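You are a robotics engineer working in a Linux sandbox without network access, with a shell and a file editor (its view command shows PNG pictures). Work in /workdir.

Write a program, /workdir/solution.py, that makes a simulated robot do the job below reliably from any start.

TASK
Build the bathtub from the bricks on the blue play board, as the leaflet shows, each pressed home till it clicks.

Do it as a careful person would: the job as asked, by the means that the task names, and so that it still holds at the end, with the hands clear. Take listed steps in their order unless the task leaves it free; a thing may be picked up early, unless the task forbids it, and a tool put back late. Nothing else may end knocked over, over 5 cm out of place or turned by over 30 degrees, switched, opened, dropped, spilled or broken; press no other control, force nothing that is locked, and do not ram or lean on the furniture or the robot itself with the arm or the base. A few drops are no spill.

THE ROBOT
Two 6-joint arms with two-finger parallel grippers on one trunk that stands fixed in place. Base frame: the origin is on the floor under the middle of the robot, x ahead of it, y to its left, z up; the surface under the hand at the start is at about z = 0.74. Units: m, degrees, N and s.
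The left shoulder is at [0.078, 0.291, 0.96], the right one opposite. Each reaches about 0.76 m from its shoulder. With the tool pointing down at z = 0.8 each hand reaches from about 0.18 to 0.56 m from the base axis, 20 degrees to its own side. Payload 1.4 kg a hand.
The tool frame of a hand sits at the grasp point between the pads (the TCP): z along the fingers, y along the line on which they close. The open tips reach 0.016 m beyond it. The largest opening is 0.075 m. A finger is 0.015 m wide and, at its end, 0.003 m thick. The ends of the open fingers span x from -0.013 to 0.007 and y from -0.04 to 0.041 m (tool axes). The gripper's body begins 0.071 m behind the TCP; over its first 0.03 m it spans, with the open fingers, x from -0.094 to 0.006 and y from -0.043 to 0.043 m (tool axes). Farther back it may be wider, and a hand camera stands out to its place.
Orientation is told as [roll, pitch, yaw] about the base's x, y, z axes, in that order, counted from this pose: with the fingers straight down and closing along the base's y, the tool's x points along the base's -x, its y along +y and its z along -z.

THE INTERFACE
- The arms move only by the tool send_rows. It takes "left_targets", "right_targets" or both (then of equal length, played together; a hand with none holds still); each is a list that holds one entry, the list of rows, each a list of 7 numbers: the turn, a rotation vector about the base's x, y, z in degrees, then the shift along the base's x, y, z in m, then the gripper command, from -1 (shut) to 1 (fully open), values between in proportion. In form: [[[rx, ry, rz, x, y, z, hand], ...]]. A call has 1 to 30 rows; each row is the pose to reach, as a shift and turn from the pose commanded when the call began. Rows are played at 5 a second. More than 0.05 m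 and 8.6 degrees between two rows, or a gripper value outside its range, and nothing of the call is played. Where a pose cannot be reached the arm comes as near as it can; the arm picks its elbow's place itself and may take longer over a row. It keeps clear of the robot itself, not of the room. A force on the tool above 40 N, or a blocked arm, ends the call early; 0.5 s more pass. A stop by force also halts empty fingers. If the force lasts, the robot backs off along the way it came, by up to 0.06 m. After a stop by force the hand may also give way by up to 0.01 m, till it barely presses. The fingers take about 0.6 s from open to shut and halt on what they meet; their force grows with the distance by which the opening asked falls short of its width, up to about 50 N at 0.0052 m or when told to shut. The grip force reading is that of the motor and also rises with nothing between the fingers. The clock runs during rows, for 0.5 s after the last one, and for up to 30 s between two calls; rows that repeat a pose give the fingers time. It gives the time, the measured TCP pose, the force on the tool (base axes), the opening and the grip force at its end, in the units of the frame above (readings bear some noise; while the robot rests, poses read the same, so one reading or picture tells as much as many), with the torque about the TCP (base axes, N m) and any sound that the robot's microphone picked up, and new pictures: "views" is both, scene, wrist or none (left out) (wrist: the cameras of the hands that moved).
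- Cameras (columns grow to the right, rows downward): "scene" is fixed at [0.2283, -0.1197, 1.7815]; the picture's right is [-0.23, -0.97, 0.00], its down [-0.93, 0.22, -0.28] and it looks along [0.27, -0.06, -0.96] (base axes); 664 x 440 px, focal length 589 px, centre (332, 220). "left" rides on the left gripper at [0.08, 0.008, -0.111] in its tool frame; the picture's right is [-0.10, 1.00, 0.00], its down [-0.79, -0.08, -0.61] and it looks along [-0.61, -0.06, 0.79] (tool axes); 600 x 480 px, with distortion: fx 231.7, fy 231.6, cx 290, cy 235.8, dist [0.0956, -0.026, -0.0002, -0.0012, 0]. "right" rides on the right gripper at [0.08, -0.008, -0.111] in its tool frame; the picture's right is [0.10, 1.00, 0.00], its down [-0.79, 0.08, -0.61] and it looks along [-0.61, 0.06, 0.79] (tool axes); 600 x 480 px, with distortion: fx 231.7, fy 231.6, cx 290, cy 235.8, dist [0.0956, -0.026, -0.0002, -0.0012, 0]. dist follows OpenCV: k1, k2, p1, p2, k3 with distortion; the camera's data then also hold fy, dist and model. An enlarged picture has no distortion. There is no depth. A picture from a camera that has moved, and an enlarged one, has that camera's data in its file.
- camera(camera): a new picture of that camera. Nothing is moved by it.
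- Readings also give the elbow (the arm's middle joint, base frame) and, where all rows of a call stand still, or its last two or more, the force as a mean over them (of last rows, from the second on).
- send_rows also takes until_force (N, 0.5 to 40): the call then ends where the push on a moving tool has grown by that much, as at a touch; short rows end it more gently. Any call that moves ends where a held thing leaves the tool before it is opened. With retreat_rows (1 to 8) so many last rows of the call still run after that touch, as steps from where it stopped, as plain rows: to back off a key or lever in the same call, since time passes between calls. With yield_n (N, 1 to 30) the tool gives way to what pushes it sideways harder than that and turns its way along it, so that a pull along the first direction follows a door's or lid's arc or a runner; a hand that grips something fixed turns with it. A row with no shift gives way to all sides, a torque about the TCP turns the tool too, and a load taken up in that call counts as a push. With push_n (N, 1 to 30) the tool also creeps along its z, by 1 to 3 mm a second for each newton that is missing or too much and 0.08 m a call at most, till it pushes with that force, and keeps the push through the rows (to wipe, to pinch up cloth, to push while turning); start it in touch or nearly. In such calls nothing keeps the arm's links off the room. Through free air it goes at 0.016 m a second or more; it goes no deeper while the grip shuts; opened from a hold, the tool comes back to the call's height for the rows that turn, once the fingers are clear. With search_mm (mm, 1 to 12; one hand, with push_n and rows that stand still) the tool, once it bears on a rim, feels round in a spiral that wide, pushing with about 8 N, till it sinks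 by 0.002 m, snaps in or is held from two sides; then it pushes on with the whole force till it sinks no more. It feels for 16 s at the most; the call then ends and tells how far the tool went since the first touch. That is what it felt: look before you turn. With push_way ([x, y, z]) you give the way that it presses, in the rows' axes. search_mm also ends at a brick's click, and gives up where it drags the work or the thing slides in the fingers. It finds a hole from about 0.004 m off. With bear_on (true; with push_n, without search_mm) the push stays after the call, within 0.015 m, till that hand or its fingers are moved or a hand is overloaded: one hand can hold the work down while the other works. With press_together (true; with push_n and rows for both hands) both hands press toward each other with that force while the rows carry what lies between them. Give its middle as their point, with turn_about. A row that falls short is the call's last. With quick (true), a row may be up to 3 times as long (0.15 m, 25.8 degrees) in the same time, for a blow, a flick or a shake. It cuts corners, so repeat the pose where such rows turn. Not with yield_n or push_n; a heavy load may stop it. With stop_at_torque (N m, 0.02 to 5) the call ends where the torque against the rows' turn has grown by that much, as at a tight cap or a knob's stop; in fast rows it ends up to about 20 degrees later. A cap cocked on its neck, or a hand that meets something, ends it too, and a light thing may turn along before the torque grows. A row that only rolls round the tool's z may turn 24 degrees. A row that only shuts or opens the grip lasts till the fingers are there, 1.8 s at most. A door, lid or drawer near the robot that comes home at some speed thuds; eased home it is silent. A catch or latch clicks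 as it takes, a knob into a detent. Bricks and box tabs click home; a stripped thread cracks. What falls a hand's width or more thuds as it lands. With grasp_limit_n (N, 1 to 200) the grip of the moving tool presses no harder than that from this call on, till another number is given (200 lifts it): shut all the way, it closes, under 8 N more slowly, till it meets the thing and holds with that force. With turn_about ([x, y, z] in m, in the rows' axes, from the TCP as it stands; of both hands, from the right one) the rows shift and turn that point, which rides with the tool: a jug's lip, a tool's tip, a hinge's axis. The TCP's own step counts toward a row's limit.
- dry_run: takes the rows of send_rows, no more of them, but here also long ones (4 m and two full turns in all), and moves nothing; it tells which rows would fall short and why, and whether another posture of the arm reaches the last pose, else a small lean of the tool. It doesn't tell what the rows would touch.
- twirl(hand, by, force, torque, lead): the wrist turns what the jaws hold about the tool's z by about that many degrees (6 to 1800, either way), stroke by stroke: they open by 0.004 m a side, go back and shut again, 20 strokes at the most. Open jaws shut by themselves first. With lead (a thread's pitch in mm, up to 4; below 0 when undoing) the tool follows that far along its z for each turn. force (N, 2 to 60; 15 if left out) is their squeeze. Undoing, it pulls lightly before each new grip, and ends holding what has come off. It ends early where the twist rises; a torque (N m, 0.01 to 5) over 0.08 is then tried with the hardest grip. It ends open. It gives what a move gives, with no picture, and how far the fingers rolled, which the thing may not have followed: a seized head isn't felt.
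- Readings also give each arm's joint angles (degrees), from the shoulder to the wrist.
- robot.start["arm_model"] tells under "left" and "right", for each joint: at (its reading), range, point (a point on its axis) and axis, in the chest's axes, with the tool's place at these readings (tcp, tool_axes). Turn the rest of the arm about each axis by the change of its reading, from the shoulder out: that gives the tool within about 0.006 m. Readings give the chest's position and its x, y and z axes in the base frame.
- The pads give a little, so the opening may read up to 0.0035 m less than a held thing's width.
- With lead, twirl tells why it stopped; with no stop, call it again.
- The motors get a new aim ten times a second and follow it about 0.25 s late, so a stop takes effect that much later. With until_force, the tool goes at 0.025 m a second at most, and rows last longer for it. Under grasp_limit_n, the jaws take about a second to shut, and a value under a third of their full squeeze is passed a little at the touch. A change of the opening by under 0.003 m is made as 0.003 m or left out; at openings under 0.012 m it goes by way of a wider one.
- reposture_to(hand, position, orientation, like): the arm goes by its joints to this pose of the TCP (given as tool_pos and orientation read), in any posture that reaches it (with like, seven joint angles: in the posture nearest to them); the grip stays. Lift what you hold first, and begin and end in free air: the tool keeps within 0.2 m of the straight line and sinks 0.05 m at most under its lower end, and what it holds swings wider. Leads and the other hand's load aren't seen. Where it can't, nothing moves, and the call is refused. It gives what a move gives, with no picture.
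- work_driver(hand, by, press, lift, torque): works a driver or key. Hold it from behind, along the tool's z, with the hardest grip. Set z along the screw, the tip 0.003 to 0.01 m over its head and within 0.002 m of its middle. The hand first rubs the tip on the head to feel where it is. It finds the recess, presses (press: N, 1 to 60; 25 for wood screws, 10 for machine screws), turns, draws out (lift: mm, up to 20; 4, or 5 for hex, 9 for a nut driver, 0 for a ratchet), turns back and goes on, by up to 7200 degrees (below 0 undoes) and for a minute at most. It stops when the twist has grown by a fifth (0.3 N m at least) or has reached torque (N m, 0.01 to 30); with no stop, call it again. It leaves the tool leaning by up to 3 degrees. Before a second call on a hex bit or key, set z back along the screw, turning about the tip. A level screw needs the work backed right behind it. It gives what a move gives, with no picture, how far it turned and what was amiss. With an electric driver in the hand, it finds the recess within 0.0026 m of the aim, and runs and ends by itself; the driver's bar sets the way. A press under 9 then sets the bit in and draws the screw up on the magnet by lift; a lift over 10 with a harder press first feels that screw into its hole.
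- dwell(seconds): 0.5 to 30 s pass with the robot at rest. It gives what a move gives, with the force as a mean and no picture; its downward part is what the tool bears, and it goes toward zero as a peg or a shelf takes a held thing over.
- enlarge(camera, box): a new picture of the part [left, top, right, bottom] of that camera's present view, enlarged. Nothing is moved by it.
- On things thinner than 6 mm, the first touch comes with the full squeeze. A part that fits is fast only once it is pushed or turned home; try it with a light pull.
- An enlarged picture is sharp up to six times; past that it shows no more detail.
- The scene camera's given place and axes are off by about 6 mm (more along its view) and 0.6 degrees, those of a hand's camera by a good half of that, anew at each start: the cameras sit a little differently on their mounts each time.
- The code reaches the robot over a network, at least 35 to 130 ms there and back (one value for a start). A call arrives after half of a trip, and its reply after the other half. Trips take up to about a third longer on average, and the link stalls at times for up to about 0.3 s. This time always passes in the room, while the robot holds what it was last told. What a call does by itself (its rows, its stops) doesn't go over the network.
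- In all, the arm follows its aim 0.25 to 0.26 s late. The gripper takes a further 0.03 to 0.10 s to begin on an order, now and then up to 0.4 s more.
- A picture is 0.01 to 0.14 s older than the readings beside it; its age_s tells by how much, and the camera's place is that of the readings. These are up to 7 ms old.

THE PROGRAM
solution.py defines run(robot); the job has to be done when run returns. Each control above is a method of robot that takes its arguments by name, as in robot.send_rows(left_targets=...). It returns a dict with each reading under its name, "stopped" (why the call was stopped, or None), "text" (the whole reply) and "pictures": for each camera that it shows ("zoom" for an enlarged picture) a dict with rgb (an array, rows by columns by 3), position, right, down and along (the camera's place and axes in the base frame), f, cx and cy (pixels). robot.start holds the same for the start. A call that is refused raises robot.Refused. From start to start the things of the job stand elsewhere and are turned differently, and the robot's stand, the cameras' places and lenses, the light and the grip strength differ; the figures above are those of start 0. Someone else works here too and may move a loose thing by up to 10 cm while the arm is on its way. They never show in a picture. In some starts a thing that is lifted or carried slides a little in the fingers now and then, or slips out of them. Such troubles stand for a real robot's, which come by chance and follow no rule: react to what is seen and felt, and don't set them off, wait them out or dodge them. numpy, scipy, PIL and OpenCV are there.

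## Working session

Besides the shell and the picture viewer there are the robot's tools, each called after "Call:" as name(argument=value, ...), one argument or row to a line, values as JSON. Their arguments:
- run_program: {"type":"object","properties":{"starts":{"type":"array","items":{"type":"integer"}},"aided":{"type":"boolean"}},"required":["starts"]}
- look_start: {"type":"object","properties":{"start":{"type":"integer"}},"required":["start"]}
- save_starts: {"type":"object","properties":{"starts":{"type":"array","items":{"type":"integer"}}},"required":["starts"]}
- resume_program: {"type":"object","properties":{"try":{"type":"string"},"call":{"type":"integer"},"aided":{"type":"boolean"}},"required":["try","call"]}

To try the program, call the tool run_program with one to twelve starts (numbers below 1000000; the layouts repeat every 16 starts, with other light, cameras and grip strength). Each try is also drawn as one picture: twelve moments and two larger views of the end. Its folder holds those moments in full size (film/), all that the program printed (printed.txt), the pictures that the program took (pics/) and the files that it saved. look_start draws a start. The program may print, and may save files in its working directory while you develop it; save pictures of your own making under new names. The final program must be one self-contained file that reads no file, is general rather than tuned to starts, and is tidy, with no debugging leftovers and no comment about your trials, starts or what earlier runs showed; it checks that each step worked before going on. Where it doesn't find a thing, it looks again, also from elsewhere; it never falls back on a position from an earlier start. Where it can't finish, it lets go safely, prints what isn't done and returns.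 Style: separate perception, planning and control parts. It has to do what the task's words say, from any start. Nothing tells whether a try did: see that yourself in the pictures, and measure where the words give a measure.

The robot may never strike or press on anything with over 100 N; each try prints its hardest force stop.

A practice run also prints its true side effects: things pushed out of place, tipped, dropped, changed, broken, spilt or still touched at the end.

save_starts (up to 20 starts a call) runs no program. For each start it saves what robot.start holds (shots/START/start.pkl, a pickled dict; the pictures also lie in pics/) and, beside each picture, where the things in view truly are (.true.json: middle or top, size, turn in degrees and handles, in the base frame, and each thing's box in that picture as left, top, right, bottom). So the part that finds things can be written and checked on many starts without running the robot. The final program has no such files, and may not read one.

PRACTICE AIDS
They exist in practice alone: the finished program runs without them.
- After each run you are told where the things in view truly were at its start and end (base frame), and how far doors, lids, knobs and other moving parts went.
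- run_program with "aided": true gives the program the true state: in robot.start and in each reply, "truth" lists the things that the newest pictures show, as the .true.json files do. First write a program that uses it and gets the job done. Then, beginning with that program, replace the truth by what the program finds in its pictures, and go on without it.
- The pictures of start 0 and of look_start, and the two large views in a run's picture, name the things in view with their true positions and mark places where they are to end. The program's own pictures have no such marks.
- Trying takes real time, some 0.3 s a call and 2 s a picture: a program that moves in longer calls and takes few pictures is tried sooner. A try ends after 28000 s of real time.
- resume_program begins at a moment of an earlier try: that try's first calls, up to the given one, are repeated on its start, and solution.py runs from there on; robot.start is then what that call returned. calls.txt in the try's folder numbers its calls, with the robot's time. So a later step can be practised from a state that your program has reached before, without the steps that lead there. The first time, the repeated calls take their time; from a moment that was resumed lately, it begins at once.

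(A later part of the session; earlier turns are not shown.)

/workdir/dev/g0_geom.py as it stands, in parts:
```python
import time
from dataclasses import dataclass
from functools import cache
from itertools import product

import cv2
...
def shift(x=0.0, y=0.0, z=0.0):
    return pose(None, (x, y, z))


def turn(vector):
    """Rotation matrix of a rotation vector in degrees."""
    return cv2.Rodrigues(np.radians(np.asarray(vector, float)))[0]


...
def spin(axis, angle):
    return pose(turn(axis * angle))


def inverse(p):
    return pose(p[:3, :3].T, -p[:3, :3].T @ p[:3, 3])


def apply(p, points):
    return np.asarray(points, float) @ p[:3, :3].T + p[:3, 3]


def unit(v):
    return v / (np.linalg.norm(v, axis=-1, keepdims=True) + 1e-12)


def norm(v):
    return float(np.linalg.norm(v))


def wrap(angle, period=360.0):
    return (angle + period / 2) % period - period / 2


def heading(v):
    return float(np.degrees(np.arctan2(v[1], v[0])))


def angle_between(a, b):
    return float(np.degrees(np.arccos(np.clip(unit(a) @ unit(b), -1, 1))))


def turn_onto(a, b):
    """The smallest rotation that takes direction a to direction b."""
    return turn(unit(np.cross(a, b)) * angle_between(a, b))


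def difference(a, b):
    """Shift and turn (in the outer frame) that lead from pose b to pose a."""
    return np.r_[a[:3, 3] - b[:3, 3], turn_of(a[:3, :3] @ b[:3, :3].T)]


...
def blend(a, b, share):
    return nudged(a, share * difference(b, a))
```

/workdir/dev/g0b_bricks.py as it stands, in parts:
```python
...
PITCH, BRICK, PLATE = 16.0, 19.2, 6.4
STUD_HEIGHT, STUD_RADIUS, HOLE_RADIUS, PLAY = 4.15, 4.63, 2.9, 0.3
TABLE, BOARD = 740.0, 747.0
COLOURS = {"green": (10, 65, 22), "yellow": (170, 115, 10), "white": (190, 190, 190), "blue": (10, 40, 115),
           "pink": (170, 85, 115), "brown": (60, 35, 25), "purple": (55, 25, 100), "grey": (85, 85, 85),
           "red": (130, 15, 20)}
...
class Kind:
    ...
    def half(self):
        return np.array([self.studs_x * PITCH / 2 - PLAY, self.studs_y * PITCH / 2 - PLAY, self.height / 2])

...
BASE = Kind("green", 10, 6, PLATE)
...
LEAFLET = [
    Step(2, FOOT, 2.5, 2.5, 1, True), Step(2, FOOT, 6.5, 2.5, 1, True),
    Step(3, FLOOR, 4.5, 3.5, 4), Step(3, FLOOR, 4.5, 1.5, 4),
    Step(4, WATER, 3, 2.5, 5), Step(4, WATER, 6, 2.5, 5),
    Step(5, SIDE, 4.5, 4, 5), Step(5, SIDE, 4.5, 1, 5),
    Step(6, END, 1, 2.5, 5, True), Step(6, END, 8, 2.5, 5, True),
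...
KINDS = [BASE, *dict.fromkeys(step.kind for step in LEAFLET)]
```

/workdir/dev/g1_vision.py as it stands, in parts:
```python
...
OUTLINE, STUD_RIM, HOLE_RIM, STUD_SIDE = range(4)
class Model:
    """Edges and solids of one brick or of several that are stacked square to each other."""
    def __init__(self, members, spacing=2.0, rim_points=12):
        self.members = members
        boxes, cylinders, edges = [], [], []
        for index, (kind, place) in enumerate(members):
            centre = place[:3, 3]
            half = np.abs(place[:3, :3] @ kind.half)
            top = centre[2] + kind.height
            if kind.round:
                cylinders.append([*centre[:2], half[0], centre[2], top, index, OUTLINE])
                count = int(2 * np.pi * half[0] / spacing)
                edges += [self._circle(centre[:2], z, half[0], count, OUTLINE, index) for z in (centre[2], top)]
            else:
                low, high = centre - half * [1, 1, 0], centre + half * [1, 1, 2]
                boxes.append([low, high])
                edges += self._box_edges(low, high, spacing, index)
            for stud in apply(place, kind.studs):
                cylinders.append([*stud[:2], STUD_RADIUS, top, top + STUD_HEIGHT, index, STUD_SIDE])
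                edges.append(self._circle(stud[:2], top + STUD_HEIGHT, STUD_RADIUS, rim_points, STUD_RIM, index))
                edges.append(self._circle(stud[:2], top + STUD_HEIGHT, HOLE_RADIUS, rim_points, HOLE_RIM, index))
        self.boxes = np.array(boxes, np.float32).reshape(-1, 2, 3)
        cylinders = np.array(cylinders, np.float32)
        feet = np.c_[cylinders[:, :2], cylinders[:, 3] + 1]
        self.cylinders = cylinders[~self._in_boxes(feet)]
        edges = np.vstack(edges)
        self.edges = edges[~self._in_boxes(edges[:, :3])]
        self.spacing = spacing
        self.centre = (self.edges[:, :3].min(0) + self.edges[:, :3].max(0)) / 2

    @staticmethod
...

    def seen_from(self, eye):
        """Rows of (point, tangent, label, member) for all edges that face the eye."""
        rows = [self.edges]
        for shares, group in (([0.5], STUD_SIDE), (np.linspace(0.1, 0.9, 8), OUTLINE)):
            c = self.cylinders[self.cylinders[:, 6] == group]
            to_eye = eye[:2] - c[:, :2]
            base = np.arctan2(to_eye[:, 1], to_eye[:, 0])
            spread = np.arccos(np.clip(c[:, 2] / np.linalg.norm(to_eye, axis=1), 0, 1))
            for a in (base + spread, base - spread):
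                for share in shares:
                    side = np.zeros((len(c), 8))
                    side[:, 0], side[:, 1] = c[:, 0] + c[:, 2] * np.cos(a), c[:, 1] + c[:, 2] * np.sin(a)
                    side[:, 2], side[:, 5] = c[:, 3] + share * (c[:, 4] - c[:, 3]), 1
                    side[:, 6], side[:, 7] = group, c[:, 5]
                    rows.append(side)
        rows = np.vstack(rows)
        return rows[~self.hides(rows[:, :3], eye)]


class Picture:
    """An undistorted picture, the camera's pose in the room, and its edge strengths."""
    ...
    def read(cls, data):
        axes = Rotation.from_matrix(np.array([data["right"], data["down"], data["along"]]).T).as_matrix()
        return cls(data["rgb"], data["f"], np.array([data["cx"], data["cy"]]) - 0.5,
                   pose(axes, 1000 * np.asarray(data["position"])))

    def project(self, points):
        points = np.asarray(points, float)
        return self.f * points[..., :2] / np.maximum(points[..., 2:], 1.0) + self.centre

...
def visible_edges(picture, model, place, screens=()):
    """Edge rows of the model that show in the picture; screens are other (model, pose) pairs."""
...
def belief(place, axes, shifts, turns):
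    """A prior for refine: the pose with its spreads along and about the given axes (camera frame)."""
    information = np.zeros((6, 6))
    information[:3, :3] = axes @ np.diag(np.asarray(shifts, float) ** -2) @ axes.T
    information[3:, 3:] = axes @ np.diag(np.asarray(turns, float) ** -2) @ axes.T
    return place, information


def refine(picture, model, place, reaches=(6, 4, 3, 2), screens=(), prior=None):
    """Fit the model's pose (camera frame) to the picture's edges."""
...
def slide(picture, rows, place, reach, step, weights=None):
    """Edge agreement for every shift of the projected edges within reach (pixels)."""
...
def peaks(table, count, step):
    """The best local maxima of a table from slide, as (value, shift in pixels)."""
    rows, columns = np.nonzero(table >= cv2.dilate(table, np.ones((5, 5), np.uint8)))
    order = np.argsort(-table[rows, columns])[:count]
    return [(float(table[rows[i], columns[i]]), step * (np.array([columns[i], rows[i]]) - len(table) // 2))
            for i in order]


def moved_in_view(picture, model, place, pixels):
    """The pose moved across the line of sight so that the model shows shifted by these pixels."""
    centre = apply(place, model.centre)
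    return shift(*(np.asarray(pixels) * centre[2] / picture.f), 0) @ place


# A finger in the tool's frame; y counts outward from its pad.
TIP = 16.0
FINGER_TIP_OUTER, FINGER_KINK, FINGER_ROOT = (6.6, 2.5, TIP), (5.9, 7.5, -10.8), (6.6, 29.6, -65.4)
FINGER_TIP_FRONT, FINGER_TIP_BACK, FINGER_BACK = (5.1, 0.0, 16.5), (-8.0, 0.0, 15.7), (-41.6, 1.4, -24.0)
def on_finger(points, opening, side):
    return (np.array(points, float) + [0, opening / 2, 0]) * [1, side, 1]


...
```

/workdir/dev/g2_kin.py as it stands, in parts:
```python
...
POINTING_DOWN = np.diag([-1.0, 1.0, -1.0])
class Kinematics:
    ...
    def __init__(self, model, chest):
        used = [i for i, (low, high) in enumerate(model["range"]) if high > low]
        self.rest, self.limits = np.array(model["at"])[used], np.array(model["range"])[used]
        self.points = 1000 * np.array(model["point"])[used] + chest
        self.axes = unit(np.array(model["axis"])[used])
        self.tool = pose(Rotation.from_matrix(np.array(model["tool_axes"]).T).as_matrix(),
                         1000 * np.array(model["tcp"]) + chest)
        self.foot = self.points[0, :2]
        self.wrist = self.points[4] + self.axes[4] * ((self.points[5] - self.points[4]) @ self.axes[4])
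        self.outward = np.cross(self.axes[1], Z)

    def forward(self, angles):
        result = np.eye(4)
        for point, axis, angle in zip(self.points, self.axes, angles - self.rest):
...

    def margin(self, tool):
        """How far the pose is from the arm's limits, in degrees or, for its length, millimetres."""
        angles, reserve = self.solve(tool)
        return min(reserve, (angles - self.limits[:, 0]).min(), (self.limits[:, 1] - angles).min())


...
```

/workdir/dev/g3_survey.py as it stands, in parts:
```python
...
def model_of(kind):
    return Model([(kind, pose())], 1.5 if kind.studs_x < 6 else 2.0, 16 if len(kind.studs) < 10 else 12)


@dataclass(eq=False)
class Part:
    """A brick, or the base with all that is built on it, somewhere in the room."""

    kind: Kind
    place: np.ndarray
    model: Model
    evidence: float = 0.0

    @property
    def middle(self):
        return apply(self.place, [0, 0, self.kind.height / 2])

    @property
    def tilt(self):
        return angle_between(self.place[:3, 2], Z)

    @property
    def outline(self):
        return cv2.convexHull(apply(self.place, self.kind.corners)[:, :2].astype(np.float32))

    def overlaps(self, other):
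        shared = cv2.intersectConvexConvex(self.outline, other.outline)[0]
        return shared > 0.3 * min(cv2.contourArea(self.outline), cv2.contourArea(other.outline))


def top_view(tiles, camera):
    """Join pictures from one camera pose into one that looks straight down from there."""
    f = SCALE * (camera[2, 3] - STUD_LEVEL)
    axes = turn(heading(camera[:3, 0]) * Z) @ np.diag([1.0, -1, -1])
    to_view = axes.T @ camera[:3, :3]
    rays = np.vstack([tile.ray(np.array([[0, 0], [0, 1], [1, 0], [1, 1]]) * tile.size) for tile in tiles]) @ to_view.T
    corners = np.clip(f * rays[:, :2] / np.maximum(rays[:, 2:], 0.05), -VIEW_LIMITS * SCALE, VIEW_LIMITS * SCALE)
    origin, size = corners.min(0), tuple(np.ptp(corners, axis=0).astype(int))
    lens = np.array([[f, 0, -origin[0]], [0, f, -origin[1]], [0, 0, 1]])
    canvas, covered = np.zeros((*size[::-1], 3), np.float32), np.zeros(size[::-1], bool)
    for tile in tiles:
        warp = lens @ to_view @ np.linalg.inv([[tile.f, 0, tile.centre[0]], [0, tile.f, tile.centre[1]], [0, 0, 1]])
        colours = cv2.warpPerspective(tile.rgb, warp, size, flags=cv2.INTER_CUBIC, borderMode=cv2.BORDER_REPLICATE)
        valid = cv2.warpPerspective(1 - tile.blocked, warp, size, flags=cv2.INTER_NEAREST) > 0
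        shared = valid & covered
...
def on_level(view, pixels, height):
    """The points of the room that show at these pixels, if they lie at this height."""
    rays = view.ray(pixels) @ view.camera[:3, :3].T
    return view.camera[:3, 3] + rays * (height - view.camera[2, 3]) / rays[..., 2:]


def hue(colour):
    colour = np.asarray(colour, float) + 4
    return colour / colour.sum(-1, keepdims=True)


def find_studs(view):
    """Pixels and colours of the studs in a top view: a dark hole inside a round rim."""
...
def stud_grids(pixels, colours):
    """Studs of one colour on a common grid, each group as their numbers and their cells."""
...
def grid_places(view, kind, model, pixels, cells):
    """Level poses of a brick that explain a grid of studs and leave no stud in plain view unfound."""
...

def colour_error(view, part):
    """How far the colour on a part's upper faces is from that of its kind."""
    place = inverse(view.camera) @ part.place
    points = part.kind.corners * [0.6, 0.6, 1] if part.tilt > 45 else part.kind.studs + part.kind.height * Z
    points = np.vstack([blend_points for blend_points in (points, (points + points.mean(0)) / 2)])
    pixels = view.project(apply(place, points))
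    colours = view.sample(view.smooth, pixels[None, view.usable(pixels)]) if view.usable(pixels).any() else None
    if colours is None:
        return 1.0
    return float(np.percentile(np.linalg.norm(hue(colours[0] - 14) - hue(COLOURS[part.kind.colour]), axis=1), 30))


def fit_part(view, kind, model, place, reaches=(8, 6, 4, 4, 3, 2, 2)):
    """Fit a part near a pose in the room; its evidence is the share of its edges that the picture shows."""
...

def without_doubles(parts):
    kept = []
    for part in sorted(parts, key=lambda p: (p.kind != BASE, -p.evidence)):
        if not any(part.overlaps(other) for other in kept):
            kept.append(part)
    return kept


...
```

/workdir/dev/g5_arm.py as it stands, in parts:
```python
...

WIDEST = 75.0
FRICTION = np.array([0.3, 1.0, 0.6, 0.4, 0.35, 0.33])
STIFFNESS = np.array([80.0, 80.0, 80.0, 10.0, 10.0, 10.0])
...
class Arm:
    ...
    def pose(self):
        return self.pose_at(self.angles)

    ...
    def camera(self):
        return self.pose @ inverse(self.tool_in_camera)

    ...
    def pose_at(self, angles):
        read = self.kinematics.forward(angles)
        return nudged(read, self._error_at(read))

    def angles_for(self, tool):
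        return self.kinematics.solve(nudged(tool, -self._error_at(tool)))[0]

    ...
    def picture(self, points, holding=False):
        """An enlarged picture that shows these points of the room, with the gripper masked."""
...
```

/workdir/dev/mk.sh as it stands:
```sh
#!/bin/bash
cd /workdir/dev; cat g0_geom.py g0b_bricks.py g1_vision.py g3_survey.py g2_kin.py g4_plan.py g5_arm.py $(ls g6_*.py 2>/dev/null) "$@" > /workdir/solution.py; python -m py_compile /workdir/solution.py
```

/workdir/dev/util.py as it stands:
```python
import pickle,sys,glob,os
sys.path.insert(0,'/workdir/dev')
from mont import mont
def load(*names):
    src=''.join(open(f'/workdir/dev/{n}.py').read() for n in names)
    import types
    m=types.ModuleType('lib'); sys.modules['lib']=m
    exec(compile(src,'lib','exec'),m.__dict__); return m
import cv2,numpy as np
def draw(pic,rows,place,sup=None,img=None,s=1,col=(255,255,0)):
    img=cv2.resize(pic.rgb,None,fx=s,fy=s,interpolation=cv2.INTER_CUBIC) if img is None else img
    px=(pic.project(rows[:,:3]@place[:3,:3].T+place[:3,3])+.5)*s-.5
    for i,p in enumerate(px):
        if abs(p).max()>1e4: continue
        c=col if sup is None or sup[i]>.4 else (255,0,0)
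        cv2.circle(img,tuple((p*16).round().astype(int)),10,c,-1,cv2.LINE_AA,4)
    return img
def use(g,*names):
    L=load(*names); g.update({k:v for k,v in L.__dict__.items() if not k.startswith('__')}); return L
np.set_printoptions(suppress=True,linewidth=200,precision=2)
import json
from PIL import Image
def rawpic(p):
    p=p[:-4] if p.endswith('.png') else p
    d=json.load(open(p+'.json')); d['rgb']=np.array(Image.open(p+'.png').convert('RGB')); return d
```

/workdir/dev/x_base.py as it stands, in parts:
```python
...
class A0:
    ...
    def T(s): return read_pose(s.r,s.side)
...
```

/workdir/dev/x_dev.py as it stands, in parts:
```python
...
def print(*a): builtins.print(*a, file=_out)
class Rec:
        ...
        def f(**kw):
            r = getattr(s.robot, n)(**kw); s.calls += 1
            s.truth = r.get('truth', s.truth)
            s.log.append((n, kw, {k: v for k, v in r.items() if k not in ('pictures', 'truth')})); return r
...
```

View /workdir/pics/t.png

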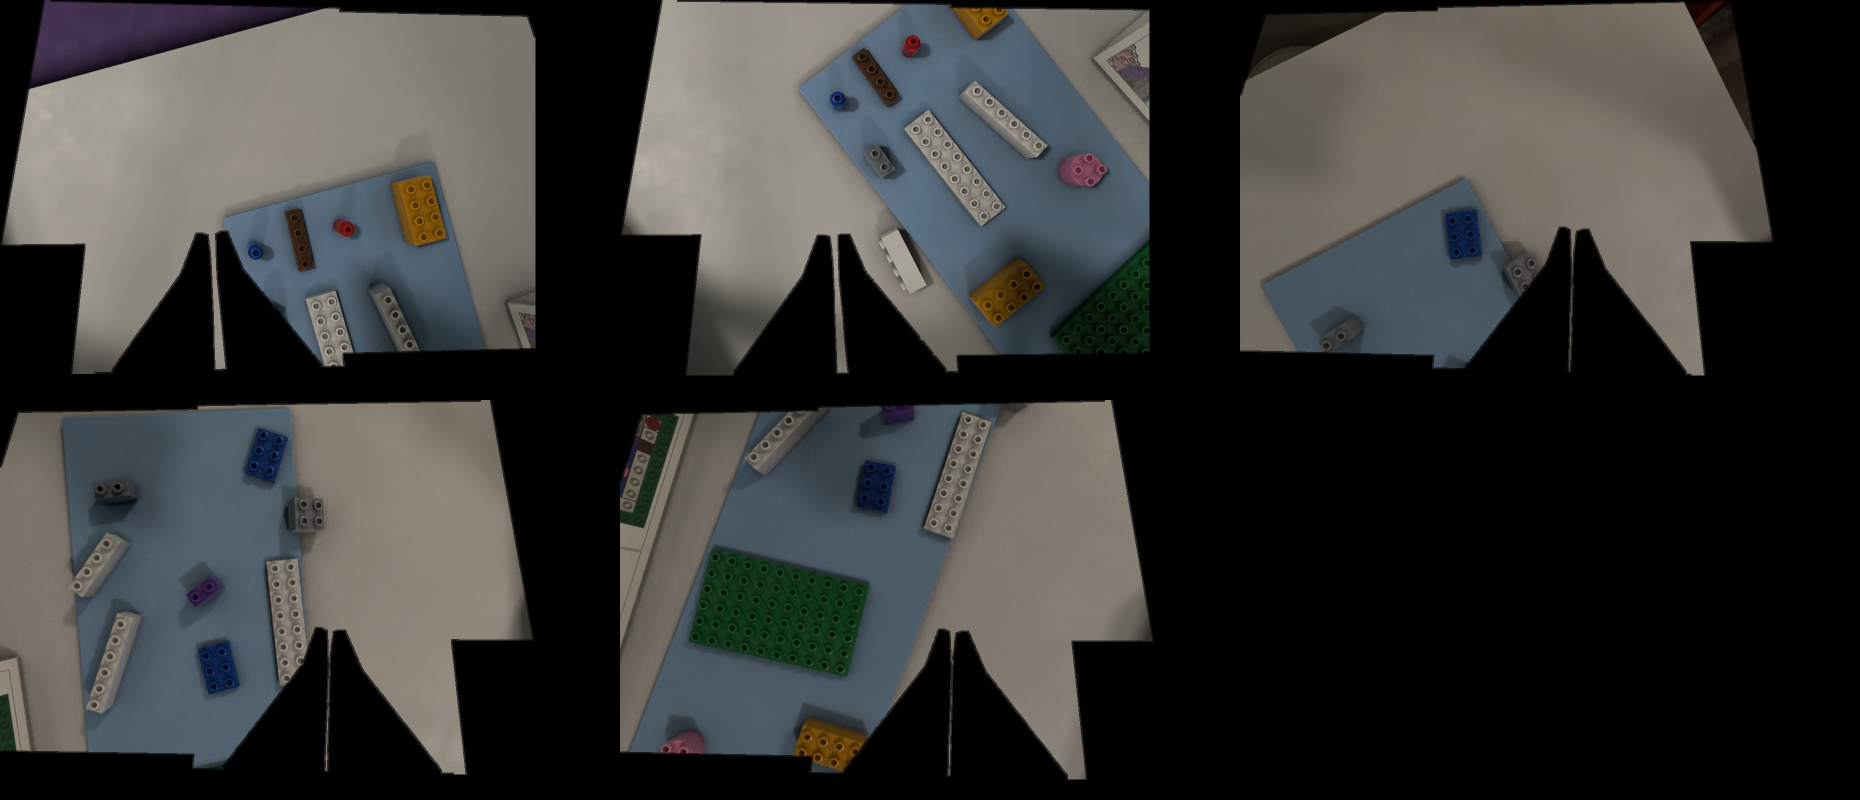

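```bash
cd /workdir/dev; python - <<'E'
s=open('g3_survey.py').read()
a=s.index('def colour_error'); b=s.index('def without_doubles')
s=s[:a]+'''def fit_part(view, kind, model, place, level=False):
    """Fit a part near a pose in the room; its evidence is the share of its edges that the picture shows."""
    back = inverse(view.camera)
    shifts, turns = ((20, 20, 0.3), (0.2, 0.2, 20)) if level else ((20, 20, 6), (6, 6, 20))
    fit = refine(view, model, back @ place, (8, 6, 4, 4, 3, 2, 2), prior=belief(back @ place, back[:3, :3], shifts, turns))
    evidence = fit.support.sum() / len(model.seen_from(inverse(fit.place)[:3, 3]))
    return Part(kind, view.camera @ fit.place, model, evidence), fit


def find_upright(view, tub_model):
    """All bricks of a top view that show their studs, each with its fit."""
    pixels, colours = find_studs(view)
    found = {}
    for members, cells in stud_grids(pixels, colours):
        colour = np.median(hue(colours[members]), axis=0)
        for kind in KINDS:
            if norm(colour - hue(COLOURS[kind.colour])) < 0.14:
                model = tub_model if kind == BASE else model_of(kind)
                for place in grid_places(view, kind, model, pixels[members], cells):
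                    part, fit = fit_part(view, kind, model, place)
                    if fit.score < 0.78 and kind != BASE:
                        top = shift(*apply(place, kind.height * Z))
                        leaning = top @ spin(Y, -16) @ inverse(top) @ place
                        part, fit = max((part, fit), fit_part(view, kind, model, leaning), key=lambda f: f[1].score)
                    if fit.score > 0.6 and part.evidence > (0.25 if kind == BASE else 0.5):
                        found[part] = fit
    return {part: found[part] for part in without_doubles(found)}


def cover(view, parts):
    """A mask of the pixels that these parts take up."""
    mask = np.zeros_like(view.blocked)
    for part in parts:
        for kind, place in part.model.members:
            corners = kind.corners + np.sign(kind.corners - Z) * [1.5, 1.5, 0] + (kind.corners * Z > 0) * STUD_HEIGHT
            pixels = view.project(apply(inverse(view.camera) @ part.place @ place, corners))
            cv2.fillConvexPoly(mask, cv2.convexHull(np.clip(pixels, -1e4, 1e4).round().astype(np.int32)), 1)
    return mask


def has_colour(view, part):
    colours = view.smooth[(cover(view, [part]) > view.blocked)] - 14
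    errors = np.linalg.norm(hue(colours) - hue(COLOURS[part.kind.colour]), axis=1)
    return len(colours) > 0 and np.percentile(errors, 30) < 0.11


def find_toppled(view, kind, known, board):
    """Bricks of a kind that lie on a side or on their studs, away from the known parts."""
    masked = Picture(view.rgb, view.f, view.centre, view.camera)
    masked.blocked = view.blocked | cover(view, known)
    back, model, guesses = inverse(view.camera), model_of(kind), []
    attitudes = [spin(X, 180)] + [spin(X, 90), spin(Y, 90)][:(kind.height == BRICK) + (kind.studs_x == 2 * kind.studs_y)]
    middle = on_level(view, view.size / 2, TABLE)
    for attitude in attitudes:
        for yaw in np.arange(0, 360, min(15, 180 / kind.half[0])):
            place = set_on(spin(Z, yaw) @ attitude, kind, (*middle[:2], (TABLE + BOARD) / 2))
            rows = model.seen_from(apply(inverse(place), middle + 5000 * Z))
            upper = apply(place, rows[:, :3])[:, 2] > apply(place, model.centre)[2] - 3
            rows = rows[upper & (np.abs(rows[:, 3:6] @ place[2, :3]) < 0.5)]
            table = slide(masked, rows[::1 + len(rows) // 120], back @ place, view.size.max() / 2, 4)
            guesses += [(value, view.camera @ moved_in_view(view, model, back @ place, pixels))
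                        for value, pixels in peaks(table, 2, 4)]
    found = []
    for _, place in sorted(guesses, key=lambda guess: -guess[0])[:12]:
        for level in (False, True):
            part = Part(kind, place, model)
            part, _ = fit_part(masked, kind, model, settled(part, board, view.camera[:3, 3]), level)
            place = part.place
        if part.evidence > 0.55 and has_colour(masked, part):
            found.append(part)
    return without_doubles(found)


def set_on(place, kind, spot):
    """The pose with this orientation that has the brick's middle over a spot and its lowest point on it."""
    points = np.vstack([kind.corners, kind.studs + (kind.height + STUD_HEIGHT) * Z]) @ place[:3, :3].T
    return pose(place[:3, :3], np.asarray(spot) - np.r_[points[:8, :2].mean(0), points[:, 2].min()])


def up_axis(place):
    """The axis of a brick's own frame that points most nearly upward."""
    index = np.abs(place[2, :3]).argmax()
    return np.eye(3)[index] * np.sign(place[2, index])


def settled(part, board, eye):
    """A part's pose, set level on the ground along the line of sight."""
    place = part.place
    if part.kind.round and abs(place[2, 2]) < 0.7:
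        place = place @ spin(Z, heading(place[2, :2]) - 90)
    place = pose(turn_onto(place[:3, :3] @ up_axis(place), Z) @ place[:3, :3])
    ground = float(board.ground(part.middle))
    height = Part(part.kind, set_on(place, part.kind, ground * Z), part.model).middle[2]
    middle = eye + (part.middle - eye) * (height - eye[2]) / (part.middle[2] - eye[2])
    return set_on(place, part.kind, (*middle[:2], ground))


'''+s[b:]
s=s.replace('''    evidence: float = 0.0

''','''    evidence: float = 0.0
    level: bool = False
    view: int = -1

''')
s+='''

@dataclass
class Board:
    """The play board: its front and back edges as lines x(y), and its ends."""

    front: np.ndarray
    back: np.ndarray
    ends: tuple

    def ground(self, points):
        x, y = np.asarray(points)[..., 0], np.asarray(points)[..., 1]
        inside = (x > np.polyval(self.front, y)) & (x < np.polyval(self.back, y))
        return np.where(inside & (y > self.ends[0]) & (y < self.ends[1]), BOARD, TABLE)


def board_rim(view, parts):
    """Points of the room where the blue board meets the table, each with its outward direction."""
    free = (view.blocked | cv2.dilate(cover(view, parts), np.ones((9, 9), np.uint8))) == 0
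    smooth = cv2.blur(view.smooth, (5, 5))
    blueness = np.log(smooth[..., 2] / smooth[..., 0])
    neutral = blueness[free & (np.abs(blueness) < 0.25)]
    blue = free & (blueness > (np.median(neutral) if len(neutral) else 0) + 0.24)
    blue = cv2.morphologyEx(blue.astype(np.uint8), cv2.MORPH_OPEN, np.ones((21, 21), np.uint8))
    table = cv2.morphologyEx((free & (blue == 0)).astype(np.uint8), cv2.MORPH_OPEN, np.ones((15, 15), np.uint8))
    rows, columns = np.nonzero(blue & cv2.dilate(table, np.ones((3, 3), np.uint8)))
    soft = cv2.blur(table.astype(np.float32) - blue, (15, 15))
    outward = unit(np.c_[cv2.Sobel(soft, -1, 1, 0)[rows, columns], cv2.Sobel(soft, -1, 0, 1)[rows, columns]])
    return np.c_[on_level(view, np.c_[columns, rows], BOARD)[:, :2], outward @ view.camera[:2, :2].T]


def find_board(rims):
    rim = np.vstack(rims)
    lines = []
    for side in (-1, 1):
        points = rim[side * rim[:, 2] > 0.95]
        if len(points) < 200:
            return None
        line = np.array([0, np.median(points[:, 0])])
        for width in (25, 10):
            near = points[np.abs(points[:, 0] - np.polyval(line, points[:, 1])) < width]
            line = np.polyfit(near[:, 1], near[:, 0], 1)
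        lines.append((line, near[:, 1]))
    return Board(lines[0][0], lines[1][0], tuple(np.percentile(np.r_[lines[0][1], lines[1][1]], (0.5, 99.5))))


def track(picture, model, place, reach, prior, screens=(), turns=(0,)):
    """Find a model within reach (mm) of a pose in the camera's frame, also turned about the room's upright."""
    centre, upright = apply(place, model.centre), picture.camera[2, :3]
    pixels = reach * picture.f / centre[2]
    step = 2 if pixels < 40 else 4
    guesses = []
    for angle in turns:
        guess = shift(*centre) @ spin(upright, angle) @ shift(*-centre) @ place
        rows = visible_edges(picture, model, guess, screens)
        rows = rows[::1 + len(rows) // 700]
        table = slide(picture, rows, guess, pixels, step, np.where(rows[:, 6] == OUTLINE, 2.0, 1.0))
        guesses += [(value, moved_in_view(picture, model, guess, offset))
                    for value, offset in peaks(table, 3, step)]
    guesses.sort(key=lambda guess: -guess[0])
    best = None
    for _, guess in guesses[:5]:
        fit = refine(picture, model, guess, (10, 7, 5, 4, 3, 2, 2), screens, (guess, prior[1]))
        if best is None or fit.score > best.score:
            best = fit
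        if best.score > 0.8 or reach < 7 and best.score > 0.6:
            break
    return best
'''
open('g3_survey.py','w').write(s)
s=open('g1_vision.py').read()
s=s.replace('''    def seen_from(self, eye):''','''    def distance(self, points):
        """How far each point is from the model's solids (0 inside)."""
        p, c = np.asarray(points, np.float32)[:, None], self.cylinders
        outside = np.maximum(np.maximum(self.boxes[:, 0] - p, p - self.boxes[:, 1]), 0)
        aside = np.maximum(np.linalg.norm(p[..., :2] - c[:, :2], axis=2) - c[:, 2], 0)
        beyond = np.maximum(np.maximum(c[:, 3] - p[..., 2], p[..., 2] - c[:, 4]), 0)
        return np.c_[np.linalg.norm(outside, axis=2), np.hypot(aside, beyond)].min(1)

    def seen_from(self, eye):''')
s=s.replace('''        self.spacing = spacing
        self.centre = (self.edges[:, :3].min(0) + self.edges[:, :3].max(0)) / 2
''','''        self.low, self.high = self.edges[:, :3].min(0), self.edges[:, :3].max(0)
        self.centre = (self.low + self.high) / 2
        self.corners = np.array(list(product(*zip(self.low, self.high))))
''')
open('g1_vision.py','w').write(s)
E
cat > g4_plan.py <<'E'


def straight(start, goal, pace):
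    """Poses on the straight way to the goal, at most pace millimetres apart."""
    step = difference(goal, start)
    count = int(max(norm(step[:3]), 5 * norm(step[3:])) / pace) + 1
    return [blend(start, goal, (i + 1) / count) for i in range(count)]


def swing(arm, start, goal):
    """Joint angles from start to goal, easing in and out."""
    step = difference(arm.pose_at(goal), arm.pose_at(start))
    count = int(max(norm(step[:3]) / 32, norm(step[3:]) / 5.5, np.abs(goal - start).max() / 7)) + 2
    shares = np.arange(1, count + 1) / count
    return [start + (goal - start) * (0.6 * share + 0.2 * (1 - np.cos(np.pi * share))) for share in shares]


LOOKOUTS = {"left": (-14, -36), "right": (20, -4, -28)}


def lookout(arm, bearing):
    """A pose high over the table from which the hand's camera looks nearly straight down."""
    side = 90 if arm.side == "right" else -90
    return shift(*arm.kinematics.foot) @ spin(Z, bearing) @ pose(
        turn(side * Z) @ turn(22 * Y) @ POINTING_DOWN, (385, 0, TABLE + 215))


def resting(arm):
    """A pose out of the other arm's way."""
    return shift(*arm.kinematics.foot) @ spin(Z, -25 if arm.side == "right" else 20) @ pose(
        POINTING_DOWN, (270, 0, TABLE + 190))


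def pad_points(heights, spacing):
    """Points (x, z) spread over a finger's inner face, and the finger's thickness there."""
    points = []
    for z in heights:
        back = FINGER_TIP_BACK[0] - 0.84 * (TIP - z)
        thickness = np.interp(z, *np.array([FINGER_ROOT, FINGER_KINK, FINGER_TIP_OUTER]).T[:0:-1])
        points += [(x, thickness, z) for x in np.linspace(back, 6.2, int((6.2 - back) / spacing) + 2)]
    return np.array(points)


PAD = pad_points(np.arange(TIP, -8, -0.75), 0.75) * [1, 0, 1]
FINGER = np.vstack([pad_points((16, 13, 10, 6, 2), 4), pad_points((-4, -11, -18, -26, -38, -50, -62), 9)])
HOUSING = np.array([*product(np.linspace(-92, 4, 7), np.linspace(-48, 48, 7), [-73]),
                    *product((66, 80, 94), (-20, 0, 20), (-97, -125)),
                    *product((-45, 0, 40), (-40, 0, 40), [-125])])


def gripper_points(opening):
    """Points on the gripper's skin in the tool's frame, and the extra room that each one needs."""
    fingers = np.vstack([on_finger(FINGER * [1, face, 1], opening, side) for face in (0, 1) for side in (-1, 1)])
    points = np.vstack([fingers, HOUSING])
    return points, np.clip(-points[:, 2] / 12, 0, 7)


@dataclass
class Scene:
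    """What is known of the table: the board, the loose bricks, and the base with what is built on it."""

    board: Board = None
    loose: list = field(default_factory=list)
    tub: Part = None

    @property
    def parts(self):
        return self.loose + [self.tub] * (self.tub is not None)

    def without(self, part):
        return Scene(self.board, [p for p in self.loose if p is not part], None if self.tub is part else self.tub)

    def gap(self, points, room=0.0):
        """The least distance of the points from any part, less the room that they need."""
        least, room = 40.0, np.broadcast_to(room, len(points))
        for part in self.parts:
            local = apply(inverse(part.place), points)
            near = ((local > part.model.low - least) & (local < part.model.high + least)).all(1)
            if near.any():
                least = min(least, (part.model.distance(local[near]) - room[near]).min())
        return least

    def admits(self, tool, opening, gap):
        """Whether the gripper is clear of the parts, of the ground and of what stands behind the board."""
        points, room = gripper_points(opening)
        points = apply(tool, points)
        behind = points[:, 0] - np.polyval(self.board.back, points[:, 1]) - 0.2 * (points[:, 2] - TABLE)
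        above = points[:, 2] - room - self.board.ground(points - [3, 0, 0])
        return behind.max() < 28 and above.min() > -1.5 and self.gap(points, room) >= gap


@dataclass(frozen=True, eq=False)
class Grasp:
    """The tool's pose in a brick's frame, the width that it grips and the opening with which it comes."""

    hold: np.ndarray
    width: float
    opening: float
    by_studs: bool
    lands: bool
    cost: float


def grips(kind, up, closing):
    """Ways to pinch a brick along one of its axes: (width, offset, tip height, by the studs, cost)."""
    size, height = 2 * abs(kind.half @ closing), 2 * abs(kind.half @ up)
    if size < 66 and not (closing[2] and kind.round):
        heights = (0.0,) if height < 10 else (9.0, 13.0, 4.0) if up[2] > 0 else (2.5,)
        yield from ((size, 0.0, tip, False, i + 4 * (size > 60)) for i, tip in enumerate(heights))
    count = round(size / PITCH)
    if not closing[2] and up[2] >= 0 and (count > 4 or count > 2 and kind.height == PLATE):
        for first, span in product(range(1, count), (4, 2, 1)):
            if first + span < count and (span > 1 or count == 3):
                offset = (first + span / 2 - count / 2) * PITCH
                yield ((span - 1) * PITCH + 2 * STUD_RADIUS, offset, kind.height if up[2] else 2.0, True,
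                       10 + 2 * (span < 4) + 0.3 * abs(offset))


@cache
def grasps(kind, up, leaning):
    """Grasps of a brick whose own axis up points upward, the best first; leaning allows a slanted tool."""
    up, result = np.array(up), []
    middle, height = kind.height / 2 * Z, 2 * abs(kind.half @ up)
    ground = middle @ up - height / 2 - STUD_HEIGHT * (up[2] < 0)
    spread = range(0, 360, 15) if kind.round and up[2] and leaning else range(0, 360, 90)
    for closing in (turn(up * angle) @ np.roll(np.abs(up), 1) for angle in spread):
        along, square = np.cross(up, closing), closing.round() if not kind.round or not up[2] else X
        if up[2] <= 0 and square[2]:
            continue
        length = abs(kind.half @ np.cross(up, square))
        for width, offset, tip, by_studs, price in grips(kind, up, square):
            rolls = (0, -8, 8, -15, 15, -22, 22) if leaning and up[2] > 0 and height > 10 and not by_studs else (0,)
            for pitch, roll in product(range(-40, 36, 5) if leaning else (0,), rolls):
                axes = np.c_[along, closing, -up] @ turn(pitch * Y) @ turn(roll * X)
                pad = PAD @ axes.T
                depth = pad @ up - (pad @ up).min()
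                touching = pad[depth < (STUD_HEIGHT if by_studs and up[2] else min(height - tip, 12))]
                slant = np.radians(abs(roll))
                opening = width + 3.7 if by_studs else min(WIDEST, width + 12 + height * np.sin(slant))
                rise = ground + tip - (pad @ up).min() + opening / 2 * np.sin(slant)
                if by_studs and not up[2]:
                    shifts = [(kind.height - middle[2] - touching[:, 2].min()) * along[2] + (touching @ along).mean()]
                elif by_studs:
                    rows = np.unique((kind.studs @ along).round())
                    shifts = list(rows) if abs(pitch) > 5 or len(rows) == 1 else list(rows[1:] - PITCH / 2)
                else:
                    shifts = [s for s in (0, -5.5, 5.5, -14, 14, -24, 24, -36, 36) if abs(s) < length - 2]
                for slip in shifts:
                    position = (middle - up * (middle @ up) + offset * closing + rise * up
                                + (slip - (touching @ along).mean()) * along)
                    cost = price + 0.5 * abs(pitch) + 1.2 * abs(roll) + 0.4 * abs(slip)
                    result.append(Grasp(pose(axes, position), width, opening, by_studs,
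                                        tip == 0 or by_studs and up[2] > 0, cost))
    return sorted(result, key=lambda grasp: grasp.cost)


def backed_off(tool, distance):
    return tool @ shift(0, 0, -distance)


def workable(arm, scene, tool, opening, gap):
    """Whether the arm can come to this pose along the tool's axis and lift something from it."""
    return (all(arm.margin(p) > 4 for p in (tool, shift(0, 0, 14) @ tool, backed_off(tool, 40)))
            and all(scene.admits(backed_off(tool, distance), opening, gap) for distance in (0, 12, 26, 40)))


def turned(kind):
    """The turns about its upright that leave a brick as it was."""
    return [spin(Z, angle) for angle in range(0, 360, max(kind.symmetry, 15))]


def release_opening(grasp):
    return grasp.opening if grasp.by_studs else grasp.width + 3.5


@cache
def building_grasps(step):
    """Grasps, in the frame of the step's place, that leave the fingers room among the bricks set before."""
    built = Scene(tub=Part(BASE, pose(), tub_model(LEAFLET.index(step))))
    options = []
    for grasp in grasps(step.kind, tuple(Z), False):
        tool = step.place @ grasp.hold
        gap = min(built.gap(apply(tool, gripper_points(opening)[0]))
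                  for opening in (grasp.width - 1, release_opening(grasp)))
        if gap > 1.0:
            options.append((grasp.cost + angle_between(tool[:3, 0], -Y) / 12 + 3 * max(0, 2.5 - gap), grasp))
    return [grasp for cost, grasp in sorted(options, key=lambda option: option[0]) if cost < min(options)[0] + 6]


def plan_direct(arm, scene, part, step):
    """A grasp with which this arm can take the brick and set it, and the brick's pose that goes with it."""
    if part.tilt < 30:
        others = scene.without(part)
        for gap, grasp in product((5, 2.5), building_grasps(step)):
            if arm.margin(scene.tub.place @ step.place @ grasp.hold) > 4:
                places = sorted((part.place @ t for t in turned(part.kind)), key=lambda p: -arm.margin(p @ grasp.hold))
                for place in places:
                    if workable(arm, others, place @ grasp.hold, grasp.opening, gap):
                        return grasp, place
    return None


def picks(arms, scene, part):
    """Ways to pick a part up at all, the best first, as (arm, grasp)."""
    others, up = scene.without(part), up_axis(part.place)
    near = sorted(arms, key=lambda arm: norm(arm.kinematics.foot - part.middle[:2]))
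    near = [arm for arm in near if norm(arm.kinematics.foot - part.middle[:2]) < 720]
    options = grasps(part.kind, tuple(up), True)
    if up[2] <= 0:
        options = [grasp for grasp in options if abs(grasp.hold[:3, 2] @ up) < 0.85]
    for gap, grasp, arm in product((5, 2), options, near):
        tool = part.place @ grasp.hold
        if arm.kinematics.within_reach(tool) and workable(arm, others, tool, grasp.opening, gap):
            yield arm, grasp


def attitudes(part, grasp):
    """Orientations in which to set a held part down: upright, or a quarter turn nearer to it."""
    up = up_axis(part.place)
    if up[2] > 0:
        return [np.eye(3)]
    closing, tool = grasp.hold[:3, 1], grasp.hold[:3, 2]
    new_up = -unit(tool - up * (tool @ up))
    if new_up[2] < 0.9 and up[2] == 0:
        return []
    axes = np.array([closing, np.cross(new_up, closing), new_up])
    return [axes @ turn(unit(np.cross(up, new_up)) * lean) for lean in (10, 15, 20)]


def plan_set_down(arm, scene, part, grasp, spots, yaws=range(0, 360, 20)):
    """A pose over one of the spots in which the arm can set the held part down, well clear of the others."""
    others = scene.without(part)
    body = np.vstack([part.model.edges[::6, :3], part.model.corners])
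    for spot, attitude in product(spots, attitudes(part, grasp)):
        places = [set_on(pose(turn(yaw * Z) @ attitude), part.kind, spot) for yaw in yaws]
        places = [place for place in places if arm.kinematics.within_reach(place @ grasp.hold)]
        for place in sorted(places, key=lambda p: abs(arm.angles_for(p @ grasp.hold)[5]))[:4]:
            points = apply(place, body)
            if (np.ptp(scene.board.ground(np.r_[points, points + 12 * X * (spot[2] == TABLE)])) == 0 or part.kind == BASE) \
                    and others.gap(points) > (8 if part.kind == BASE else 24) \
                    and workable(arm, others, place @ grasp.hold, grasp.opening, 8):
                return place
    return None


def parking_spots(builder, scene, near):
    """Spots on the table before the board that the building arm reaches with its tool upright."""
    spots = [np.array([np.polyval(scene.board.front, y) - distance, y, TABLE])
             for y in np.arange(*scene.board.ends, 25) for distance in (60, 110)]
    spots = [spot for spot in spots if 250 < norm(spot[:2] - builder.kinematics.foot) < 430]
    return sorted(spots, key=lambda spot: norm(spot - near))


def plan_ferry(arms, scene, part, spots, yaws=range(0, 360, 20)):
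    """An arm, a grasp and a pose that bring a part to one of the spots."""
    for arm, grasp in islice(picks(arms, scene, part), 40):
        reachable = [spot for spot in spots if norm(spot[:2] - arm.kinematics.foot) < 600]
        place = plan_set_down(arm, scene, part, grasp, reachable, yaws)
        if place is not None:
            return arm, grasp, place
    return None


def sites(builder, scene):
    """Poses for the base at the board's front edge where the arm reaches all of the tub, the emptiest first."""
    options = []
    for y in np.arange(scene.board.ends[0] + 90, scene.board.ends[1] - 90, 15):
        site = pose(turn(-90 * Z), (np.polyval(scene.board.front, y) + 50, y, BOARD))
        margin = min(builder.margin(shift(0, 0, 25) @ site @ step.place @ building_grasps(step)[0].hold)
                     for step in LEAFLET)
        if margin > 3:
            options.append((len(in_the_way(scene, site)) - min(margin, 10) / 6 + abs(y - scene.tub.middle[1]) / 300, site))
    return [site for _, site in sorted(options, key=lambda option: option[0])]


def in_the_way(scene, site):
    there = Scene(tub=Part(BASE, site, model_of(BASE)))
    return [part for part in scene.loose if there.gap(apply(part.place, part.model.edges[::4, :3])) < 16]


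def raised(arm, tool, height):
    """The pose lifted to at least this height, and drawn in toward the arm as far as its reach asks."""
    tool = shift(0, 0, max(0.0, height - tool[2, 3])) @ tool
    inward = shift(*8 * unit(arm.kinematics.foot - tool[:2, 3]))
    for _ in range(25):
        if arm.margin(tool) > 2:
            break
        tool = inward @ tool
    return tool


def route(arm, scene, goal, opening, load=()):
    """Joint angles that lead to the goal over all parts; load holds points of a held part, in the tool's frame."""
    points = np.vstack([gripper_points(opening)[0], *load])
    for height in (0, *range(int(BOARD) + 60, int(BOARD) + 220, 25)):
        start, end = raised(arm, arm.pose, height), raised(arm, goal, height)
        across = swing(arm, arm.angles_for(start), arm.angles_for(end))
        swept = [apply(arm.pose_at(angles), points) for angles in across[1:-1]]
        if all(p[:, 2].min() > BOARD + 10 and scene.gap(p) > 12 for p in swept):
            break
    up, down = [[arm.angles_for(p) for p in straight(a, b, 20)] * (norm(difference(a, b)) > 1)
                for a, b in ((arm.pose, start), (end, goal))]
    return up + across + down
E
python - <<'E'
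s=open('/workdir/dev/g0_geom.py').read()
s=s.replace('import time\n','').replace('import dataclass\n','import dataclass, field\n').replace('import product\n','import islice, product\n')
open('/workdir/dev/g0_geom.py','w').write(s)
s=open('/workdir/dev/g5_arm.py').read()
s=s.replace('WIDEST = 75.0\n','')
open('/workdir/dev/g5_arm.py','w').write(s)
s=open('/workdir/dev/g1_vision.py').read()
s=s.replace('TIP = 16.0\n','TIP, WIDEST = 16.0, 75.0\n')
open('/workdir/dev/g1_vision.py','w').write(s)
s=open('/workdir/dev/g2_kin.py').read()
s=s.replace('''        self.outward = np.cross(self.axes[1], Z)
''','''        self.outward = np.cross(self.axes[1], Z)
        self.wrist_in_tool = apply(inverse(self.tool), self.wrist)
        self.reach = np.linalg.norm(np.diff([*self.points[1:4], self.wrist], axis=0), axis=1).sum()
''')
s=s.replace('''    def margin(self, tool):''','''    def within_reach(self, tool):
        """A quick test that rules out poses whose wrist is plainly too far away."""
        wrist = apply(tool, self.wrist_in_tool) - self.points[0]
        shoulder = self.points[1] - self.points[0]
        return np.hypot(norm(wrist[:2]) - norm(shoulder[:2]), wrist[2] - shoulder[2]) < self.reach - 15

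    def margin(self, tool):''')
open('/workdir/dev/g2_kin.py','w').write(s)
s=open('/workdir/dev/g3_survey.py').read()
s=s.replace('''@dataclass(eq=False)
class Part:''','''@cache
def tub_model(count):
    """The base with the first so many bricks of the leaflet on it."""
    return Model([(BASE, pose())] + [(step.kind, step.place) for step in LEAFLET[:count]])


@dataclass(eq=False)
class Part:''').replace('def find_upright(view, tub_model)','def find_upright(view, built)').replace('model = tub_model if kind == BASE','model = tub_model(built) if kind == BASE')
open('/workdir/dev/g3_survey.py','w').write(s)
s=open('/workdir/dev/g4_plan.py').read()
s=s.replace('''    return [grasp for cost, grasp in sorted(options, key=lambda option: option[0]) if cost < min(options)[0] + 6]''','''    options.sort(key=lambda option: option[0])
    return [grasp for cost, grasp in options if cost < options[0][0] + 6]''')
open('/workdir/dev/g4_plan.py','w').write(s)
E
cat >> util.py <<'E'
ALL=('g0_geom','g0b_bricks','g1_vision','g3_survey','g2_kin','g4_plan','g5_arm')
E
cat > /tmp/p.py <<'E'
import sys,time; sys.path.insert(0,'/workdir/dev')
from util import *
use(globals(),*ALL)
for st in LEAFLET:
    gs=building_grasps(st)
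    print(str(st.kind).ljust(22),len(gs),' | '.join('yaw%d w%.0f %s pos%s'%(wrap(heading((st.place@g.hold)[:3,0])+90),g.width,'S'*g.by_studs,(st.place@g.hold)[:3,3]-st.place[:3,3]) for g in gs[:3]))
E
cd /workdir; python /tmp/p.py
```

```text
yellow 2x4 brick       8 yaw0 w31  pos[ 0.   -3.12 25.  ] | yaw0 w31  pos[ 0.   -2.24 29.  ] | yaw0 w31  pos[ 0.    2.38 25.  ]
yellow 2x4 brick       8 yaw0 w31  pos[ 0.   -3.12 25.  ] | yaw0 w31  pos[ 0.   -2.24 29.  ] | yaw0 w31  pos[ 0.    2.38 25.  ]
white 2x8 plate        8 yaw90 w31  pos[ 2.24  0.   16.  ] | yaw-90 w31  pos[-2.24  0.   16.  ] | yaw90 w31  pos[-3.26  0.   16.  ]
white 2x8 plate        4 yaw0 w57 S pos[-0.   -1.73 22.4 ] | yaw0 w25 S pos[-0.   -1.73 22.4 ] | yaw0 w57 S pos[16.   -1.73 22.4 ]
blue 2x3 plate         1 yaw0 w9 S pos[ 0.   -1.73 22.4 ]
blue 2x3 plate         1 yaw0 w9 S pos[ 0.   -1.73 22.4 ]
white 1x6 brick        12 yaw-90 w15  pos[-2.24  0.   29.  ] | yaw90 w15  pos[ 2.24  0.   29.  ] | yaw0 w57 S pos[-0.   -1.73 35.2 ]
white 1x6 brick        12 yaw-90 w15  pos[-2.24  0.   29.  ] | yaw90 w15  pos[ 2.24  0.   29.  ] | yaw0 w57 S pos[-0.   -1.73 35.2 ]
white 1x4 brick        2 yaw0 w15  pos[ 0.   -2.24 29.  ] | yaw0 w15  pos[ 0.   -7.74 29.  ]
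white 1x4 brick        2 yaw0 w15  pos[ 0.   -2.24 29.  ] | yaw0 w15  pos[ 0.   -7.74 29.  ]
pink 2x2 round brick   6 yaw0 w31  pos[ 0.   -3.12 25.  ] | yaw0 w31  pos[ 0.   -2.24 29.  ] | yaw0 w31  pos[ 0.    2.38 25.  ]
brown 1x4 plate        3 yaw0 w15  pos[ 0.   -2.24 16.  ] | yaw0 w15  pos[ 0.    3.26 16.  ] | yaw0 w15  pos[ 0.   -7.74 16.  ]
purple 1x2 brick       9 yaw0 w15  pos[ 0.   -3.12 25.  ] | yaw0 w15  pos[ 0.   -2.24 29.  ] | yaw0 w15  pos[ 0.   -3.48 20.  ]
grey 1x2 brick         9 yaw0 w15  pos[ 0.   -3.12 25.  ] | yaw0 w15  pos[ 0.   -2.24 29.  ] | yaw0 w15  pos[ 0.   -3.48 20.  ]
blue 1x1 round brick   2 yaw0 w15  pos[ 0.    2.38 25.  ] | yaw0 w15  pos[ 0.    3.26 29.  ]
red 1x1 round brick    1 yaw0 w15  pos[ 0.   -7.74 29.  ]
grey 1x2 brick         9 yaw0 w15  pos[ 0.   -3.12 25.  ] | yaw0 w15  pos[ 0.   -2.24 29.  ] | yaw0 w15  pos[ 0.   -3.48 20.  ]
grey 2x2 brick         9 yaw0 w31  pos[ 0.   -3.12 25.  ] | yaw0 w31  pos[ 0.   -2.24 29.  ] | yaw0 w31  pos[ 0.   -3.48 20.  ]
```

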